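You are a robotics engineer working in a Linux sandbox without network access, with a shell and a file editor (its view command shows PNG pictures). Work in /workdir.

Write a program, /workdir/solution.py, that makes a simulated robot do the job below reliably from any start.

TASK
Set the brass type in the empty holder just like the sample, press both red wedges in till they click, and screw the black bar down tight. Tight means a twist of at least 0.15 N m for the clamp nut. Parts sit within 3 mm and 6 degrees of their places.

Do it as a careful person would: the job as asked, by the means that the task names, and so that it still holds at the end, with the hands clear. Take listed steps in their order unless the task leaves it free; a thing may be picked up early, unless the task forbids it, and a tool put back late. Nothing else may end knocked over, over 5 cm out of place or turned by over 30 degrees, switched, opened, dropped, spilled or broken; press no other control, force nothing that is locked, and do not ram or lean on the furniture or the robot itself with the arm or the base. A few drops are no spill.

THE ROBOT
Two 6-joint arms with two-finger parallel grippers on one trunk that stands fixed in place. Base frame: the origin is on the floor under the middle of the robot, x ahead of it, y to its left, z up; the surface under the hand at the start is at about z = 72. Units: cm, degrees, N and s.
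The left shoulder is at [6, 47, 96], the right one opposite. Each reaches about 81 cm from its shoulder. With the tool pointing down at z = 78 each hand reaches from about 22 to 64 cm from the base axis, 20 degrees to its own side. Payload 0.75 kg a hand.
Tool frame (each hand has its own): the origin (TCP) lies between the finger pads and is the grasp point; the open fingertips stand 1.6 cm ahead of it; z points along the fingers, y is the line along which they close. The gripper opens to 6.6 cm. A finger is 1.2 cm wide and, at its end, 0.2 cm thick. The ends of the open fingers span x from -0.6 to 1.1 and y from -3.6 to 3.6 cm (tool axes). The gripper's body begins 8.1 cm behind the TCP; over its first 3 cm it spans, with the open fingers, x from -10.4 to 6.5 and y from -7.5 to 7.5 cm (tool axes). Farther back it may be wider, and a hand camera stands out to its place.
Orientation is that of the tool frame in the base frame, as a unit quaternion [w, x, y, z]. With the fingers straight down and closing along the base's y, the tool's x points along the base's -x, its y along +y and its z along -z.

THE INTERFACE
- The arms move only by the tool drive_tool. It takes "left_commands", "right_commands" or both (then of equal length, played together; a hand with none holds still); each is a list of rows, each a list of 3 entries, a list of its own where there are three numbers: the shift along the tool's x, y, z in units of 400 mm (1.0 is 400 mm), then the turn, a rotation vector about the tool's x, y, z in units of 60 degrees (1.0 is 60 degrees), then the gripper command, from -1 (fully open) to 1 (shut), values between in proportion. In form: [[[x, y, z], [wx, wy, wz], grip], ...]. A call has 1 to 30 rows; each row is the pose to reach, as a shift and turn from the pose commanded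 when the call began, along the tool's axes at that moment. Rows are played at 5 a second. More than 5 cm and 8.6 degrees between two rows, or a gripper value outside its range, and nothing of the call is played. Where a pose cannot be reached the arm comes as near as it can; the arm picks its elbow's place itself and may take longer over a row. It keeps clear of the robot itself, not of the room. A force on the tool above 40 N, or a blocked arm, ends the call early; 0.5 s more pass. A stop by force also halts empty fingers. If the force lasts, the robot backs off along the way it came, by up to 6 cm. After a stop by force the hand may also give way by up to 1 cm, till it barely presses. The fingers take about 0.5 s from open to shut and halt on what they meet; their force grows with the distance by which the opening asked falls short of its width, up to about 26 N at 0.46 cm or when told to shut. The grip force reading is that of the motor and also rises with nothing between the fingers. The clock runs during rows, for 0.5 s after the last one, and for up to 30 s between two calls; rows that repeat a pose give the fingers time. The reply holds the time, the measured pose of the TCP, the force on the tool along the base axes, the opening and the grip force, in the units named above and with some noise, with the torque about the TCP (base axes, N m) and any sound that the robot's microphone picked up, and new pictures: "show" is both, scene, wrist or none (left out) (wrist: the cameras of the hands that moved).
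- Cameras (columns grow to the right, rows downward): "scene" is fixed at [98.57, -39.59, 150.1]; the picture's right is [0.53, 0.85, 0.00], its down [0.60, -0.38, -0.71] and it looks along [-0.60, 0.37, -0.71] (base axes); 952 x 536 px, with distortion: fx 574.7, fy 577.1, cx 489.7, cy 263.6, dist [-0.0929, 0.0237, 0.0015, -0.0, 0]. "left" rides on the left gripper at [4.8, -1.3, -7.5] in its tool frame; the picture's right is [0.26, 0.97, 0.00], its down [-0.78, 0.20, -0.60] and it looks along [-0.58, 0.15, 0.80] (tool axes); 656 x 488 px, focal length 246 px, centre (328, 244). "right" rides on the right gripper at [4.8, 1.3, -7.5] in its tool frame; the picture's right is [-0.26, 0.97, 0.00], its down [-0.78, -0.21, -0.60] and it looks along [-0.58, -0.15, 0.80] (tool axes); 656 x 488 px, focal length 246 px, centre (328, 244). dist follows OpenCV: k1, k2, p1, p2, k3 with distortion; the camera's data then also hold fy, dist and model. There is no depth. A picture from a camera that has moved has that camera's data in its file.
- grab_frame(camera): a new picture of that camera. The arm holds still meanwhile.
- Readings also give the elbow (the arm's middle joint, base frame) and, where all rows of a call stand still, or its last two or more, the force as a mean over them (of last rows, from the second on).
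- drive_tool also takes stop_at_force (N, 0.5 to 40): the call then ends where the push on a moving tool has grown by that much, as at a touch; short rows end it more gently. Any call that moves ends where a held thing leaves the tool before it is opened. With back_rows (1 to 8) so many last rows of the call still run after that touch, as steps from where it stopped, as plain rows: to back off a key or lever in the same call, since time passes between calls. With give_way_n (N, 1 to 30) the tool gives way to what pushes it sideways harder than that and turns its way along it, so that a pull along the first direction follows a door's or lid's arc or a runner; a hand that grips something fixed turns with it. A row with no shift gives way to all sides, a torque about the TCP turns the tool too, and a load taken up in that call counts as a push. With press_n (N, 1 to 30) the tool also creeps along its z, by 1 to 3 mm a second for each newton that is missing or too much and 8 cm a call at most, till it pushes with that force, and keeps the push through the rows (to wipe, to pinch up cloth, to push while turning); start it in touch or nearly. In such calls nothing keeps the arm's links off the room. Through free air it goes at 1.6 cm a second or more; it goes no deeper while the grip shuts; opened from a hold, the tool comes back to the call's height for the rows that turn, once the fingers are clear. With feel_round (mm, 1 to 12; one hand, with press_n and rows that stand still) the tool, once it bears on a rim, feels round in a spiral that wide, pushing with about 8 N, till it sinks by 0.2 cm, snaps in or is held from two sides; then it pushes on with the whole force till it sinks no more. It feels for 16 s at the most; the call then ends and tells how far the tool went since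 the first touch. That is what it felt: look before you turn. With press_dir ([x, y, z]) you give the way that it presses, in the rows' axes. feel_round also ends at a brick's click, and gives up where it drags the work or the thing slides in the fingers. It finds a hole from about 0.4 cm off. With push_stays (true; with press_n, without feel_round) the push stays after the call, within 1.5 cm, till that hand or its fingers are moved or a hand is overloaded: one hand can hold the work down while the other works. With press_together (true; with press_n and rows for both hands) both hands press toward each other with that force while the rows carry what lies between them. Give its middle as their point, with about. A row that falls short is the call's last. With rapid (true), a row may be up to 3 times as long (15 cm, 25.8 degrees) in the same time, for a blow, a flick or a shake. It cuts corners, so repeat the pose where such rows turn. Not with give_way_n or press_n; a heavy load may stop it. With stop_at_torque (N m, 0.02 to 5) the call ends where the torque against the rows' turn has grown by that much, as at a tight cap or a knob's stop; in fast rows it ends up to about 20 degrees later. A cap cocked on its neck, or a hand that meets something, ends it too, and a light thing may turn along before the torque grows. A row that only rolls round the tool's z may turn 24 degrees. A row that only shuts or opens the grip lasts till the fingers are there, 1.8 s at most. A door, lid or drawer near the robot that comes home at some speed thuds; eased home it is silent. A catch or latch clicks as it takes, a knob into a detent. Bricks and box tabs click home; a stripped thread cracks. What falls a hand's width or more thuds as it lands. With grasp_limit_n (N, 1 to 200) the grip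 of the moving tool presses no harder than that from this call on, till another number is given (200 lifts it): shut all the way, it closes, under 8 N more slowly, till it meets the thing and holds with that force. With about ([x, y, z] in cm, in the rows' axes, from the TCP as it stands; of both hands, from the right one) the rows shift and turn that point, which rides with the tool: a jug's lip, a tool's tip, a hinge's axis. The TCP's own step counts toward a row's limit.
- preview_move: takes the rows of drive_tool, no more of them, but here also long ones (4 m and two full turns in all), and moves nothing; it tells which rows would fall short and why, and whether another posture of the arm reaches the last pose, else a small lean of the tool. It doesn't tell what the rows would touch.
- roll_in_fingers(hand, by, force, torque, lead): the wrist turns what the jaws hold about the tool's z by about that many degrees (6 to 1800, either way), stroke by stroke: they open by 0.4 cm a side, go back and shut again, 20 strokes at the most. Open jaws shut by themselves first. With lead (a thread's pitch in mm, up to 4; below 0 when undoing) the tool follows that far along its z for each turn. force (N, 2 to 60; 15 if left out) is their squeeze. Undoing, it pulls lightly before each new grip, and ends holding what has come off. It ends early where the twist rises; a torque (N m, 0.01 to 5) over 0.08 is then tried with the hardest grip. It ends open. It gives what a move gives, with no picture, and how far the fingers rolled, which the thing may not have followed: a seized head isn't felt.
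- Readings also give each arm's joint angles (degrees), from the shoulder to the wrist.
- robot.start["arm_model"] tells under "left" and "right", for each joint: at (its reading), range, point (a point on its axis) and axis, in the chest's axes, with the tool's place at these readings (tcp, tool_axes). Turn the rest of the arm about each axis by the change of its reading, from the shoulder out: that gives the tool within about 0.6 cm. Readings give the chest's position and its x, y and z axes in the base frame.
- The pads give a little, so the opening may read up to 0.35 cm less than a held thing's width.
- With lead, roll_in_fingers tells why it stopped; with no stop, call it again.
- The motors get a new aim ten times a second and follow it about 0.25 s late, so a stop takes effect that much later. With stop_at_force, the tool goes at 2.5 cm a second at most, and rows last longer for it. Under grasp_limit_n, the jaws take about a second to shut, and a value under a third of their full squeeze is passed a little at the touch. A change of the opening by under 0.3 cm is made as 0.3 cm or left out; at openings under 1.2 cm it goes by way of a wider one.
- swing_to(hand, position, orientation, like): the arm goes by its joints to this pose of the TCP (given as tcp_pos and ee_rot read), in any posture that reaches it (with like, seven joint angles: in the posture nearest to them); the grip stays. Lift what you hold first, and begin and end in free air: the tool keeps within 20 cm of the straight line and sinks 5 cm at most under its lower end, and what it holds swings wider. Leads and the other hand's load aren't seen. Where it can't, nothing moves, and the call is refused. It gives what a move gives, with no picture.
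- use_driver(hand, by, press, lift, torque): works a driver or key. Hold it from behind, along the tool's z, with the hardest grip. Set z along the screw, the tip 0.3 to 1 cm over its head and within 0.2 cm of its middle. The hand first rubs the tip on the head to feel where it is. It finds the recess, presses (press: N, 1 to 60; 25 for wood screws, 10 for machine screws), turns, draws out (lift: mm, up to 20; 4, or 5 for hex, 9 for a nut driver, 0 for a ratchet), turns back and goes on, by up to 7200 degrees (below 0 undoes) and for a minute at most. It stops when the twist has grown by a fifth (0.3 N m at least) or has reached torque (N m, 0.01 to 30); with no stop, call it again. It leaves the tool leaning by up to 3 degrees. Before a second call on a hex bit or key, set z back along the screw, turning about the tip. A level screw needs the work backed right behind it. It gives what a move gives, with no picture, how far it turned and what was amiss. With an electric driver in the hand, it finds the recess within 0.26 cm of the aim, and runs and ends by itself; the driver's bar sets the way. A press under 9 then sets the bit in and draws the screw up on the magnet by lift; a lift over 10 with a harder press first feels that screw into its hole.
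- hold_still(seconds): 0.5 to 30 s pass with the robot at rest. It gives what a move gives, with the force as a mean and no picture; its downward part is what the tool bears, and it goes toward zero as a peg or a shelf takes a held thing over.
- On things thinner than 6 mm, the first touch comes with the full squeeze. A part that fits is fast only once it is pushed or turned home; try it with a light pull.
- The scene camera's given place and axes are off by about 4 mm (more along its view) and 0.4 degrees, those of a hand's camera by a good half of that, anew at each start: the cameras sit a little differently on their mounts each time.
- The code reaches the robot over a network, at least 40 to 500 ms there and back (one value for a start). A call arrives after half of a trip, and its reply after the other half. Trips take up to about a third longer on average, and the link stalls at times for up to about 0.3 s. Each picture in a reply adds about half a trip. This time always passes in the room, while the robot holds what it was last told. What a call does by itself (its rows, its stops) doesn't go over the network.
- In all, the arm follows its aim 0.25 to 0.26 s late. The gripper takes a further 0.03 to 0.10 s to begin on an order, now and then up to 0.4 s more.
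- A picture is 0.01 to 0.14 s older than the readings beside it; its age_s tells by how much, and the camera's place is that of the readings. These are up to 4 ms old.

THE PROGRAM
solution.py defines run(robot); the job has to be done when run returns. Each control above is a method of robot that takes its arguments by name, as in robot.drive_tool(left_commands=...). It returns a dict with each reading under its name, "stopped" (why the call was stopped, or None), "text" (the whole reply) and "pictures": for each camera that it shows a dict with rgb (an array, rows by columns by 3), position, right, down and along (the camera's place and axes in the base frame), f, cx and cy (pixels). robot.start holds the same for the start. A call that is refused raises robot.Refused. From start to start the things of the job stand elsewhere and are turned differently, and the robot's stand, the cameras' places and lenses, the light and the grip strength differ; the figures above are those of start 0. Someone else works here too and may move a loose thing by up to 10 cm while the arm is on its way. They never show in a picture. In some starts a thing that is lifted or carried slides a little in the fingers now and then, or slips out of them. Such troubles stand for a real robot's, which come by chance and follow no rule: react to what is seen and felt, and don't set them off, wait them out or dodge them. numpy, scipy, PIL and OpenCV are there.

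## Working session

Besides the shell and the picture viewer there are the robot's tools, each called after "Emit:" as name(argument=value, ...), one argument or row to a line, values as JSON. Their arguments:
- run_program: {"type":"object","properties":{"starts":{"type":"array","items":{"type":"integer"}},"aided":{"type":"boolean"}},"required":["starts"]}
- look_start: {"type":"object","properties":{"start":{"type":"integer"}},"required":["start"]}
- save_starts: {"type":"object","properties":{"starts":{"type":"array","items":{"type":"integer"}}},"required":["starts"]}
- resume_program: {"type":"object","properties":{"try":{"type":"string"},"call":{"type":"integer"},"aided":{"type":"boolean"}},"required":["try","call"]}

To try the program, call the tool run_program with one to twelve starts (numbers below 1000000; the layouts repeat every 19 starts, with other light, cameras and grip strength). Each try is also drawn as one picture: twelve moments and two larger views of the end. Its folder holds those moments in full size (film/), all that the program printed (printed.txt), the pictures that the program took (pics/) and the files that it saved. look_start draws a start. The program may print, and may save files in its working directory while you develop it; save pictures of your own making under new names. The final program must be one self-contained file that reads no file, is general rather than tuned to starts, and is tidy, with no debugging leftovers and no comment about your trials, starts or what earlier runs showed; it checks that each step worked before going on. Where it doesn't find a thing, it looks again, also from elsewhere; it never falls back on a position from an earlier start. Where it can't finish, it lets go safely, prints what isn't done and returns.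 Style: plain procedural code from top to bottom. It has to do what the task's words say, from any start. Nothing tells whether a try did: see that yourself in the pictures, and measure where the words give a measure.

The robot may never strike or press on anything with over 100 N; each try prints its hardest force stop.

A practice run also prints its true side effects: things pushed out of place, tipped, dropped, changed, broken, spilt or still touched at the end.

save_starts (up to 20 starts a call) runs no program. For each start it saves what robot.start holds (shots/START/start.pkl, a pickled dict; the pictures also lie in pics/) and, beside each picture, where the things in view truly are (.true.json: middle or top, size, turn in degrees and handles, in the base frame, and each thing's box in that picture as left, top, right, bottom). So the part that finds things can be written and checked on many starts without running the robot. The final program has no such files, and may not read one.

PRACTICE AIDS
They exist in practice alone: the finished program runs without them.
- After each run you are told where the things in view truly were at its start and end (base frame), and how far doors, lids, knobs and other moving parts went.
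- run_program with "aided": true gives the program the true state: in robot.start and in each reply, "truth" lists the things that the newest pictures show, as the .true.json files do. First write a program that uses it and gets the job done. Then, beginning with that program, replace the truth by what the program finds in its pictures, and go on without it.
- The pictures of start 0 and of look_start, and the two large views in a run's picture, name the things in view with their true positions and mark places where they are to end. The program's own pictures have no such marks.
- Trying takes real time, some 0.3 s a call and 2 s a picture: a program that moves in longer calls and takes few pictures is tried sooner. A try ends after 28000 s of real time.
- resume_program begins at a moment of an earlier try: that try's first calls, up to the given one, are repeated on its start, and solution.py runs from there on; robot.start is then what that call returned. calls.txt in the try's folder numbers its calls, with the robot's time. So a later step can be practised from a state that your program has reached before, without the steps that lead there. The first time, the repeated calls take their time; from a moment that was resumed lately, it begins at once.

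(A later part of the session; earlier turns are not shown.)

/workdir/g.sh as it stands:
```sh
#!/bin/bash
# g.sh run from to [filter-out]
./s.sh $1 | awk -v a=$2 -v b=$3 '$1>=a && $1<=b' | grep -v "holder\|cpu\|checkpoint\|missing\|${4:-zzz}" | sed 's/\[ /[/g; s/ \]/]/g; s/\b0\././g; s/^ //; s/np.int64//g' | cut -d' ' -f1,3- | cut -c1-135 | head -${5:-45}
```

```bash
cd /workdir && cat src/70*
```

```text
# ---------------------------------------------------------------- taking and putting down

DENSITY = {"wedge": .001, "nut": .006, "bar": .006}
PLAY = 1.3


def weight_of(kind):
    return sum(np.prod(np.subtract(high, low)) for low, high in SOLIDS[kind]) * DENSITY.get(kind, .007)


@functools.cache
def grasps(kind):
    """Ways to hold a part: tool poses in its frame, the widths between the jaws and what each costs."""
    tilts = np.arange(0, 360, 7.5)
    if kind == "nut":
        height, spots = .65, list(itertools.product((0, -.3, .3), (0, .15)))
        jaws, tilts = [(turn(2, yaw), 2 * NUT_RADIUS) for yaw in range(0, 180, 15)], np.arange(-18, 19) * 7.5
    elif kind == "bar":
        height, spots = 1.6, [(0, 0), (0, .15)]
        jaws, tilts = [(turn(2, yaw), 2 * KNOB_RADIUS) for yaw in range(0, 180, 15)], np.arange(-6, 7) * 7.5
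    elif kind == "wedge":
        height, spots = WEDGE_TOP / 2, [(0, .1), (-.25, .1), (.25, .1), (0, -.2), (0, .4)]
        jaws = [(np.eye(4), 2 * WEDGE_HALF), (turn(2, 90), WIDTH[kind]), (turn(0, 90), WEDGE_TOP)]
    else:
        height, spots = 1.6, [(0, 0), (0, .5), (-.3, .25), (.3, .25), (-.4, .7), (.4, .7)]
        slant = np.degrees(np.arctan2(WIDTH[kind], 2 * BODY_HALF))
        jaws = [(np.eye(4), 2 * BODY_HALF), (turn(2, 90), WIDTH[kind])]
        jaws += [(turn(2, side * slant), size((WIDTH[kind], 2 * BODY_HALF))) for side in (-1, 1)]
    ways = [(shift(z=height) @ axes @ shift(x, 0, z) @ turn(1, 180 + tilt) @ turn(2, flip) @ frame(-TIP), width,
             size(np.subtract((x, z), spots[0])) + 5 * abs(x) * (kind == "nut"), (x, z) == spots[kind in GLYPHS])
            for (axes, width), (x, z), tilt, flip in itertools.product(jaws, spots, tilts, (0, 180))]
    tools, widths, costs, plain = map(np.array, zip(*ways))
    tips, kept = (tools @ frame(TIP))[:, :3, 3], np.ones(len(tools), bool)
    if kind in GLYPHS:
        corners, past = abs(tools[:, :2, 1]).max(1) < .95, (tips[:, :2] * tools[:, :2, 2]).sum(1)
        finger = np.linspace(*finger_corners(0, 1)[:2], 12).reshape(-1, 3) * (1, 0, 1) @ np.swapaxes(tools[:, :3, :3], 1, 2) + tools[:, None, :3, 3]
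        off_foot = np.where(abs(tools[:, 0, 1]) > .95, 1, np.maximum(abs(finger[..., 0]) - WIDTH[kind] / 2, finger[..., 2] - FOOT_TOP).min(1))
        kept = (off_foot > .35) & (~corners | ((tools[:, 2, 2] < -.55) & (past > -.01) & (past < .3)))
        costs = costs + 2.5 * corners + 4 * (.55 - off_foot).clip(0)
    return Record(tool=tools[kept], held=tools[kept], width=widths[kept], cost=costs[kept], plain=plain[kept])


def rough_grasps(part, count=9000):
    """Askew and shallow grasps, to get a part out of a tight place. The jaws then square the part up."""
    ways, uniform = grasps(part.kind), state.random.uniform
    chosen = state.random.choice(np.flatnonzero((part.pose @ ways.tool)[:, 2, 2] < -.6), count)
    tips = part.pose @ ways.tool[chosen] @ frame(TIP)
    top = carry(part.pose, part_corners(part.kind))[:, 2].max()
    level = abs(tips[:, 2, 1]) < .55
    lift, lean, yaw = uniform(0, 1, count) * (top - .5 - tips[:, 2, 3]), uniform(-20, 20, count), uniform(-15, 15, count)
    held = shift(z=lift) @ tips
    askew = nudged(held, np.c_[np.zeros((count, 3)), tips[:, :3, 0] * lean[:, None] + np.outer(yaw, (0, 0, 1))])
    tool, held = ((inverse(part.pose) @ poses @ frame(-TIP))[level] for poses in (askew, held))
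    return Record(tool=tool, held=held, width=ways.width[chosen][level],
                  cost=(ways.cost[chosen] + lift + (lean / 20)**2 + (yaw / 15)**2)[level])


def pose_costs(hand, tools, openings, boxes, least=.12):
    """What it costs a hand to work at each tool pose; infinite where it cannot."""
    shape, tools = tools.shape[:-2], tools.reshape(-1, 4, 4)
    openings, costs = np.broadcast_to(openings, shape).ravel(), np.full(len(tools), np.inf)
    chosen = np.flatnonzero(tools[:, 2, 2] < -.6)
    joints, raised = joints_for(hand, tools[chosen]), joints_for(hand, shift(z=5.) @ tools[chosen])
    room = np.minimum(joint_room(joints), joint_room(raised) + 2)
    good = (room > .8) & (abs(joints - raised).max(1) < 40)
    chosen, joints, room = chosen[good], joints[good], room[good]
    costs[chosen] = 6 / room + 10 * (3 - room).clip(0) + 2 * (1 + tools[chosen, 2, 2])
    costs[chosen] += ((35 - joints[:, 2]).clip(0) + (25 - joints[:, 4]).clip(0)) / 20
    for opening in np.unique(openings[chosen]):
        some = chosen[openings[chosen] == opening]
        space = clearance(tools[some], hand_points(opening), boxes, .8)
        costs[some] += np.where(space > least, 6 * (.8 - space)**2, np.inf)
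    return costs.reshape(shape)


def cheapest(costs, count):
    order = np.argsort(costs)[:count]
    return order[np.isfinite(costs[order])]


def free_spots(part, count):
    """Places on bare table, well away from other things and within reach of both arms if possible."""
    spots = grid(-13, 5, -16, 40, 0, 1).reshape(-1, 3)
    bare = cv2.blur(table_texture(state.scene)[1], (5 * MAP_SCALE,) * 2)
    bare = sample(bare, (spots[None, :, 1::-1] - MAP[0, 0, 1::-1]) * MAP_SCALE)[0]
    space = np.full(len(spots), 6.)
    for pose, half in obstacles(part):
        space = np.minimum(space, size((abs((spots + (0, 0, 1) - pose[:3, 3]) @ pose[:3, :3]) - half).clip(0)))
    reach = np.max([size(spots[:, :2] - state.model.arms[hand].shoulder[:2, 3]) for hand in HANDS], 0)
    scores = np.where((space > 3) & (bare > .5), space + 3 * bare - reach / 4 + 100, 0)
    chosen = []
    while len(chosen) < count and scores.max() > 0:
        chosen.append(spots[scores.argmax()])
        scores[size(spots - chosen[-1]) < 5] = 0
    return chosen


def resting_places(part):
    """Poses in which a part may be put down on the table. Of upright parts, only a wedge may be laid on its side."""
    rests = resting_poses(part.kind)[:1 if part.pose[2, 2] > .7 and part.kind != "wedge" else 5]
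    stops = np.array([frame(spot) @ turn(2, yaw) @ rest for spot in free_spots(part, 4)
                      for yaw in range(0, 360, 15) for rest in rests]).reshape(-1, 4, 4)
    if part.kind == "bar":
        return stops[clearance(stops, grid(-BAR_LENGTH / 2, BAR_LENGTH / 2, 0, 0, 1.9, .6)[:, 0], obstacles(part), 2.) > 1.8]
    return stops


def taking_costs(part, ways, play=PLAY, boxes=None, least=.12):
    """What each grasp costs each hand. Grasps like those that have missed cost more."""
    boxes, tools = obstacles(part) if boxes is None else boxes, part.pose @ ways.tool
    costs = ways.cost + sum(3 * (size(gap(grasp, ways.tool)[:, 3:]) < 20) for kind, grasp in state.missed if kind == part.kind)
    if not beside_holder(part):
        for width in np.unique(ways.width):
            some = ways.width == width
            costs[some] += np.where(clearance(tools[some], hand_points(width - .3), boxes, .1) > min(least, 0), 0, np.inf)
    return np.array([costs + pose_costs(hand, tools, ways.width + play, boxes, least) for hand in HANDS])


def plan_grasp(part, goal_costs, direct=True):
    """Chooses a hand and a grasp. Where none serves the goal too, it also gives a pose to put the part down in."""
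    ways, boxes, play = grasps(part.kind), obstacles(part), PLAY
    take, finish = taking_costs(part, ways), np.array([goal_costs(hand, ways.tool, ways.width, boxes) for hand in HANDS])
    h, way = np.unravel_index((take + finish).argmin(), take.shape)
    best = Record(cost=(take + finish)[h, way] if direct else np.inf, hand=HANDS[h], grasp=ways.tool[way],
                  held=ways.tool[way], width=ways.width[way], play=play, stop=None)
    if best.cost < 9:
        return best
    stops = resting_places(part)

    def at_stops(hand, options, some):
        return pose_costs(hand, stops[:, None] @ options.held[some], options.width[some] + PLAY, boxes) + options.cost[some]

    onward = np.full(len(stops), np.inf)
    for hand, last in zip(HANDS, finish):
        some = cheapest(last + ways.cost + 3 * (ways.cost > .45), 40)
        onward = np.minimum(onward, (at_stops(hand, ways, some) + last[some]).min(1, initial=np.inf))
    if part.pose[2, 2] < .7:
        onward[(stops[:, 2, 2] < .7) & (part.kind != "wedge")] = np.inf
        between = np.hstack([at_stops(hand, ways, np.flatnonzero(ways.plain)) for hand in HANDS])
        for _ in range(2):
            onward = np.minimum(onward, 3 + (between + (between + onward[:, None]).min(0, initial=np.inf)).min(1))
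    if part.pose[2, 2] < .7:
        onward[abs(gap(part.pose, stops) / (2, 2, 2, 12, 12, 12)).max(1) < 1] = np.inf
    for rough in (False, True):
        if rough:
            ways, play = rough_grasps(part), .9
            take = taking_costs(part, ways, play, least=-.05) + 4
        for hand, first in zip(HANDS, take):
            some = cheapest(first, 30) if rough else np.union1d(cheapest(first, 30), cheapest(first + 99 * ~ways.plain, 60))
            costs = at_stops(hand, ways, some) + first[some] + onward[:, None] + 3
            if costs.min(initial=np.inf) < best.cost:
                stop, way = np.unravel_index(costs.argmin(), costs.shape)
                best = Record(cost=costs.min(), hand=hand, grasp=ways.tool[some[way]], held=ways.held[some[way]],
                              width=ways.width[some[way]], play=play, stop=stops[stop])
        if take.min() < 3.5 and np.isfinite(best.cost):
            break
    return best


def hover(hand, tool):
    """Brings the hand over a pose, at the height for travel."""
    height = max(TRAVEL_HEIGHT - carry(tool, riding_points(hand))[:, 2].min(), .5)
    joints = joints_for(hand, shift(z=height) @ tool)
    if joint_room(joints) < -1:
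        raise Trouble("a pose is out of reach")
    travel(hand, joints)


def fit_in_hand(view, kind, tool, grasp):
    """The best of several fits round the grasp that is expected: a score, and the part's pose."""
    view = Record(**{**vars(view), "hidden": cv2.erode(view.hidden, np.ones((13, 13)))})
    tip, best = tool @ frame(TIP), (-1, None)
    others, silhouette = (obstacles(), CONTRAST) if kind == "wedge" else ((), None)
    spread, doubt = {"bar": ([.12, .08, .1, 3, 4, 1], .1), "nut": ([.15, .1, .1, .5, 1, .5], .15),
                     "wedge": ([.15, .1, .08, .3, .3, .3], .3)}.get(kind, ([.2, .12, .15, 1, .7, 1], .12))
    slides = [(x, z, 0, 0) for x, z in ((0, 0), (-.2, 0), (.2, 0), (0, .4), (-.45, 0), (.45, 0), (0, -.4), (-.4, .6), (.4, .6), (0, 1))]
    swings = [(x, z, swing, 0) for swing in (-8, 8, -16, 16, -26, 26) for x, z, _, _ in slides[:4]]
    pitches = [(0, 0, swing, pitch) for swing in (0, -6, 6) for pitch in (-2, 2, -4, 4, -6.5, 6.5) if kind == "bar"]
    for tried, (y, (x, z, swing, pitch)) in enumerate(itertools.product((0, -.25, .25), slides + swings + pitches)):
        tipped = nudged(tip, np.r_[0, 0, 0, pitch * unit(np.cross(tip[:3, 1], (0, 0, 1)))])
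        start = tipped @ shift(x, y, z) @ turn(1, swing) @ frame(-TIP) @ inverse(grasp)
        pose, share, misfit = fit_part([view], kind, start, spread, tip, others, (10, 5, 3, 2)[kind != "bar":], silhouette)
        slid = gap(tip, pose @ grasp @ frame(TIP))
        score = share * (1 - misfit) - doubt * (size(slid[:3]) + bool(swing) * (kind != "bar")) - .003 * size(slid[3:])
        best = max(best, (score, pose), key=lambda fit: fit[0])
        if tried >= 2 and best[0] > (.35 if y else .7):
            break
    return best


def see_in_hand(part, over_holder=False):
    """Finds out how a part now sits between the fingers. Over the holder, the grasp takes up the arm's error too."""
    hand = part.hand
    view = snap(hand)
    score, part.pose = fit_in_hand(view, part.kind, tool_now(hand), part.grasp)
    if score < .5 and part.kind in GLYPHS and not over_holder:
        other, pose = fit_in_hand(view, part.kind, tool_now(hand), turn(2, 180) @ part.grasp)
        score, part.pose = (other, pose @ turn(2, 180)) if other > score else (score, part.pose)
    say('in hand', part.kind, score, state.opening[hand], gap(frame(TIP), inverse(tool_now(hand)) @ part.pose @ part.grasp @ frame(TIP)))  # DEV
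    if score < .25 or state.opening[hand] < part.width - .6:
        state.missed.append((part.kind, part.grasp))
        raise Trouble("the " + part.kind + " is not in the hand as it should be")
    if over_holder:
        seen = inverse(view.pose) @ part.pose
        sight_holder(view, part.pose[:3, 3])
        part.pose = view.pose @ seen
    part.grasp = inverse(part.pose) @ tool_now(hand)


def sight_costs(hand, tools):
    """What it costs that the hand's camera looks at the fingertips aslant and not from straight above."""
    ray = tools[..., :3, :3] @ (TIP - MOUNT[hand][:3, 3])
    return 15 * (1 + ray[..., 2] / size(ray))


def take(part, plan):
    """Picks a part up, after a last look from just above. Tells whether it still lay where it was."""
    hand = plan.hand
    say('plan', part.kind, hand, float(plan.cost), gap(np.eye(4), part.pose), 'tilt', np.degrees(np.arccos(-(part.pose @ plan.grasp)[2, 2])), 'w', plan.width, plan.stop is not None and gap(np.eye(4), plan.stop))  # DEV
    state.asked[hand] = FULL_OPENING
    hover(hand, part.pose @ plan.grasp)
    view = snap(hand)
    share = 0
    for x, y in ((0, 0), (.5, 0), (-.5, 0), (0, .5), (0, -.5)):
        if share < .7:
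            fit = fit_part([view], part.kind, shift(x, y) @ part.pose, ON_TABLE * [1, 1, 4, 2, 2, part.kind != "nut"],
                           others=obstacles(part), reaches=(12, 8, 5, 3, 2))
            pose, share = fit[:2] if fit[1] >= share else (pose, share)
    just_found = not beside_holder(part) or state.last_seen is not None and size(middle(part) - state.last_seen) < .4
    if share < .55 and not just_found:
        say('not there', share)  # DEV
        forget(part)
        take_stock(view)
        survey(state.last_seen)
        return False
    part.pose, state.last_seen = pose if share > .55 else part.pose, None
    tool = part.pose @ plan.grasp
    deeper = shift(z=-.35 * (part.kind == "nut")) @ tool
    state.asked[hand] = plan.width + plan.play
    move(hand, [shift(z=tool_now(hand)[2, 3] - tool[2, 3] - .3) @ tool, deeper])
    settle(hand, deeper)
    set_jaws(hand, 0, 4)
    if abs(state.opening[hand] - plan.width + .15) > .4:
        set_jaws(hand, plan.width + plan.play)
        state.missed.append((part.kind, plan.grasp))
        forget(part)
        raise Trouble("the fingers missed the " + part.kind)
    off = carry(inverse(tool) @ tool_now(hand), TIP) - TIP
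    part.grasp, part.hand, part.width, part.taken = plan.held @ shift(off[0], 0, off[2]), hand, plan.width, tool
    state.load[hand] = weight_of(part.kind)
    rise(hand)
    return True


def let_go(part, play=PLAY):
    hand = part.hand
    part.pose = tool_now(hand) @ inverse(part.grasp)
    part.hand, state.load[hand] = None, 0.
    set_jaws(hand, part.width + play)


def put_down(part, pose, checked=True):
    hand = part.hand
    hover(hand, pose @ part.grasp)
    if checked:
        see_in_hand(part)
    move(hand, [shift(z=.8) @ pose @ part.grasp, shift(z=-.25) @ pose @ part.grasp], 6.)
    let_go(part)
    part.pose, part.up = shift(*part.pose[:2, 3] - pose[:2, 3]) @ pose, pose[:3, 2] * size(part.up)
    rise(hand)


def loose_parts(kind):
    """The parts of a kind that are not yet in place; only those in the holder if there are any."""
    parts = [part for part in state.parts if part.kind == kind and not part.placed]
    return [part for part in parts if carry(part.pose, part_corners(kind))[:, 2].min() > .7] or parts


def fetch(kind, goal_costs):
    """Gets a loose part of a kind into a hand, held in a way that suits its goal."""
    looks = 0
    survey()
    for _ in range(16):
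        unclear = [part for part in loose_parts(kind) if kind == "wedge" and size(part.up) < .3 and looks < 8]
        if unclear and beside_holder(unclear[0]):
            take_stock(look(middle(unclear[0])[None], np.ones(1), 16)[0])
            survey(middle(unclear[0]))
            looks += 1
            continue
        plans = [(plan_grasp(part, goal_costs, not unclear and (kind == "wedge" or part.pose[2, 2] > .7)), part)
                 for part in loose_parts(kind)]
        plan, part = min(plans, key=lambda pair: pair[0].cost)
        upright = part.pose[2, 2] > .7
        if not np.isfinite(plan.cost):
            work_loose(part)
        elif take(part, plan):
            if plan.stop is None:
                return part
            put_down(part, plan.stop)
            if kind in GLYPHS and not upright and part.pose[2, 2] > .7:
                forget(part)
        survey(state.last_seen)
    raise Trouble("the " + kind + " could not be picked up")


def inspect(part, hand, seats, play, mishaps):
    """Tells whether a part has one of its proper poses in the holder, within a play, and notes its pose.

    The hand that is over it looks first. In doubt, it is looked at from two more sides.
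    """
    views = [look_down(hand, part.pose[:3, 3])]
    for enough in (.6, .55, .4):
        seated, astray = (ranked_fits(views[-2:], part.kind, guesses, spread, obstacles(part))[0]
                          for guesses, spread in ((seats, play), (mishaps, ANYHOW)))
        say('inspected', part.kind, seated[0], gap(seats[0], seated[1])[:3], astray[0], gap(seats[0], astray[1]).round(1))  # DEV
        alike = size(np.subtract(*(carry(fit[1], part_corners(part.kind)) for fit in (seated, astray)))).max() < .25
        if max(seated[0], astray[0] * alike) > max(enough, astray[0] - .1):
            part.pose = seated[1]
            return True
        if len(views) < 3:
            views.append(look_closely(middle(part) + (0, 0, 1), views[1:], obstacles(part)))
    part.pose = astray[1]
    if astray[0] < .45:
        forget(part)
    return False


def forget(part):
    """Drops a part from the list, so that it is sought anew."""
    state.parts = [other for other in state.parts if other is not part]
    state.last_seen = middle(part)


def free_hands():
    """Puts down whatever a hand still holds, and lifts both hands clear."""
    for hand in HANDS:
        part = held_by(hand)
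        set_jaws(hand, state.asked[hand] if part else max(state.asked[hand], state.opening[hand] + .6))
        if part:
            part.pose = tool_now(hand) @ inverse(part.grasp)
        if part and state.opening[hand] < part.width - .8:
            forget(part)
            state.load[hand] = 0.
        rise(hand)
        if held_by(hand):
            stops = resting_places(part)
            costs = pose_costs(hand, stops @ part.grasp, part.width + PLAY, obstacles(), 0.)
            put_down(part, stops[costs.argmin()] if np.isfinite(costs).any() else part.taken @ inverse(part.grasp), False)


FINGER_TURNS = np.array([turn(2, azimuth) @ turn(1, 180 - tilt) @ turn(2, roll) for azimuth in range(0, 360, 15)
                         for tilt in np.arange(0, 53, 7.5) for roll in range(0, 360, 15)])


def choose_finger(tools, costs_for):
    """The hand and the pose, out of many, that serve best to push a part with the shut fingertips."""
    costs = np.array([costs_for(hand) + (abs(state.joints[hand] - PARKED).max() < 8) * .3
                      + abs(np.nan_to_num(joints_for(hand, tools)) - state.joints[hand]).max(1) / 600 for hand in HANDS])
    if not np.isfinite(costs).any():
        return None, None
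    hand, way = np.unravel_index(costs.argmin(), costs.shape)
    say('finger', HANDS[hand], float(costs.min()), 'tilt', np.degrees(np.arccos(-tools[way, 2, 2])), joints_for(HANDS[hand], tools[way]))  # DEV
    return HANDS[hand], tools[way]


def poke_pose(part, point):
    """A hand, and a pose in which its shut fingertips bear on a point of a part from above."""
    tools = FINGER_TURNS.copy()
    tips = np.vstack([finger_corners(0, side)[0] for side in (-1, 1)]) @ np.swapaxes(tools[:, :3, :3], 1, 2)
    bearing = np.exp(-tips[..., 2:] / .15)
    tools[:, :3, 3] = point - np.c_[((tips * bearing).sum(1) / bearing.sum(1))[:, :2], tips[..., 2].min(1)]
    return choose_finger(tools, lambda hand: pose_costs(hand, tools, 0., obstacles(part), 0.)
                         + (np.nan_to_num(joints_for(hand, tools)[:, 1]) - 61).clip(0))


def shove_pose(part, azimuth, length):
    """A hand, and a pose in which its shut fingertips bear low on a part's side, to push it a length along.

    Of the bar, the higher end is pushed.
    """
    pose, corners = part.pose, part_corners(part.kind)[-8:]
    if part.kind == "bar":
        pose, corners = pose @ shift(9.6 * np.sign(pose[2, 0])), part_corners("bar")[:8] * (.13, 1, 1)
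    corners = carry(pose, corners)
    course = shift(*corners.mean(0)[:2], corners[:, 2].min()) @ turn(2, azimuth)
    low, high = (bound(carry(inverse(course), corners), 0) for bound in (np.min, np.max))
    tools = course @ shift(low[0], 0, 1) @ FINGER_TURNS @ frame(-TIP)
    turns = FINGER_TURNS[np.max([joint_room(joints_for(hand, tools)) for hand in HANDS], 0) > -3]
    spots = frame(grid(0, 0, .45 - high[1], high[1] - .45, 0, (high[1] - .45) / 1.01)[:, 0])
    tools = (shift(z=np.arange(.5, 1.5, .3))[:, None, None] @ spots[:, None] @ turns @ frame(-TIP)).reshape(-1, 4, 4)
    points = np.vstack([np.linspace(*finger_corners(0, side)[:2], 30)[:20, 2:].reshape(-1, 3) for side in (-1, 1)])
    x, y, z = np.moveaxis(np.float32(points @ np.swapaxes(tools[:, :3, :3], 1, 2) + tools[:, None, :3, 3]), -1, 0)
    x = np.where((abs(y) < high[1] + .1) & (z < high[2] + .15), x, -9)
    bearing = np.exp((x - x.max(1, keepdims=True)) / .05)
    side, height = ((values * bearing).sum(1) / bearing.sum(1) for values in (y, z))
    costs = 4 * (height - .6).clip(0) + abs(side) + 2 * (x.max(1) - x[:, [0, 1, 40, 41]].max(1))
    chosen = cheapest(np.where(height < min(1.7, high[2] - .3), costs, np.inf), 9000)
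    tools = course @ shift(low[0] - x.max(1)[chosen]) @ tools[chosen]
    before, after = (course @ shift(step) @ inverse(course) @ tools for step in (-.4, length + .1))
    say('shove options', len(chosen))  # DEV
    return choose_finger(tools, lambda hand: costs[chosen] + (
        pose_costs(hand, before, 0., obstacles(part), .05) + pose_costs(hand, after, 0., obstacles(part), .05)) / 2)


def reach_finger(hand, part, tool):
    """Brings shut fingertips to just above a pose. Gives what makes up for the arm's error there."""
    state.asked[hand] = FULL_OPENING
    hover(hand, tool)
    view = look_down(hand, part.pose[:3, 3])
    error = tool_now(hand) @ state.model.arms[hand].mount @ inverse(view.pose)
    set_jaws(hand, 0.)
    move(hand, [error @ shift(z=2.) @ tool, error @ shift(z=.5) @ tool], 6.)
    return error


def press(part, point, forces):
    """Presses down on a point of a part with one force after another. Gives the hand, and whether there was a click."""
    hand, tool = poke_pose(part, point)
    if not hand:
        raise Trouble("no finger can get at the " + part.kind)
    tool = reach_finger(hand, part, tool) @ tool
    settle(hand, shift(z=.3) @ tool, (.1, .1, .3, 9))
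    state.heard, push, clicked = "", np.zeros(3), False
    for force in forces:
        push[2] = -force
        move(hand, [tool], 6., [push], rest=2)
        miss = carry(tool, TIP) - carry(tool_now(hand), TIP)
        say('press', force, -miss, push[:2], state.joints[hand][1], state.heard)  # DEV
        clicked = "snap" in state.heard or "click" in state.heard
        if clicked or abs(miss[2]) > 1.2:
            break
        push = (push + 5 * miss).clip(-5, 5)
    move(hand, [shift(z=.5) @ tool_now(hand)], 3.)
    rise(hand)
    return hand, clicked


def shove(part, azimuth, length, force=1.):
    """Pushes a part a length along. Gives the hand, if one could get at it."""
    hand, tool = shove_pose(part, azimuth, length)
    if hand:
        way = turn(2, azimuth)[:3, 0]
        tool = reach_finger(hand, part, frame(-.4 * way) @ tool) @ tool
        move(hand, [frame(-.4 * way) @ tool], 6.)
        move(hand, [frame(length * way) @ tool] * 2, 2.5, [min(force, .7) * way, force * way], rest=2)
        say('shoved', gap(frame(length * way) @ tool @ frame(TIP), tool_now(hand) @ frame(TIP))[:3])  # DEV
        move(hand, [frame(max(length - .5, -.4) * way) @ shift(z=.2) @ tool])
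        part.pose = frame(length * way) @ part.pose
        rise(hand)
    return hand


def work_loose(part):
    """Pushes a part that no hand can take toward a place where one could."""
    pushes = []
    for azimuth, length in itertools.product(range(0, 360, 30), (.8, 1.6, 3.)):
        way = turn(2, azimuth)[:3, 0]
        if min(part_room(part, frame(share * length * way) @ shift(z=.3)) for share in (.5, 1)) > np.clip(part_room(part), -.15, 0):
            moved = Record(kind=part.kind, pose=frame(length * way) @ part.pose)
            cost = taking_costs(moved, grasps(part.kind), boxes=obstacles(part), least=-.1).min()
            pushes.append((min(cost, 30) + way[0] * length + state.random.uniform(), azimuth, length))
    for _, azimuth, length in sorted(pushes)[:12]:
        if shove(part, azimuth, length):
            say('worked loose', part.kind, azimuth, length)  # DEV
            return forget(part)
    raise Trouble("no hand can get at the " + part.kind)
```

```bash
cd /workdir && cat s.sh; ./g.sh 053_start1022 296 445 zzz 70
```

```text
#!/bin/bash
# s.sh [run] : the say log of the latest (or given) run
d=${1:-$(ls -d /workdir/runs/* | tail -1)}; [ -d "$d" ] || d=/workdir/runs/$1
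sed 's/np.float64//g; s/namespace//g; s/  */ /g' $d/say.txt | cut -c1-170
297 settled 0 [-.04 -.02 .29 -.03]
298 press 3 [-.12 .1 -.08] [. .] 47.37 
299 press 7 [-.13 .15 -.1] [.58 -.5] 47.38 
300 press 11 [-.05 .12 -.13] [1.21 -1.26] 47.43 
301 press 15 [-.02 .19 -.17] [1.48 -1.86] 47.41 
302 press 18 [-.1 .17 -.22] [1.6 -2.83] 47.48 snap
304 STEP 15 laying the bar on
304 plan bar right 2.49 [-6.05 -21.32 -.01 .01 -.01 90.75] tilt 29.99 w 1.6 False
308 settled 0 [-.01 .09 .09 .4]
313 TROUBLE stopped in row 23 (right hand): the held thing left the tool; the commanded pose is now the measured one
328 stray bar [-.16 -1. 3.] .53 [-2.3 -2.7 4.44 -.16 .02 137.88] .14
328 stray nut [-.16 -1. 3.] .12 [2.61 -2.31 5.54 6.43 -99.37 -8.25] -.11
350 stray nut [-.16 -1. 3.] .17 [1.3 3.28 5.35 -73.25 69.62 -70.61] -.14
370 stray nut [11.5 51.25 2.] .29 [10.62 51.12 .67 8.75 -98.48 -6.01] -.75
376 stray nut [-.16 -1. 3.] .21 [-2.53 3.81 5.51 122.95 130.47 -4.39] -.16
398 stray nut [-.16 -1. 3.] .19 [2.57 -1.57 5.61 5.9 -100.95 -2.86] -.05
401 plan bar left 1.75 [-2.3 -2.7 4.44 -.16 .02 137.88] tilt 15.12 w 1.6 False
406 settled 0 [-.05 -. .06 -.12]
412 TROUBLE stopped in row 17 (left hand): the held thing left the tool; the commanded pose is now the measured one
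427 stray bar [-.64 -2.21 3.] .54 [-1.24 -3.26 3.18 -67.18 72.62 -72.78] -.03
427 TROUBLE no hand can get at the bar
429 TROUBLE no hand can get at the bar
431 TROUBLE no hand can get at the bar
433 TROUBLE no hand can get at the bar
435 TROUBLE no hand can get at the bar
437 TROUBLE no hand can get at the bar
439 TROUBLE no hand can get at the bar
441 TROUBLE no hand can get at the bar
```

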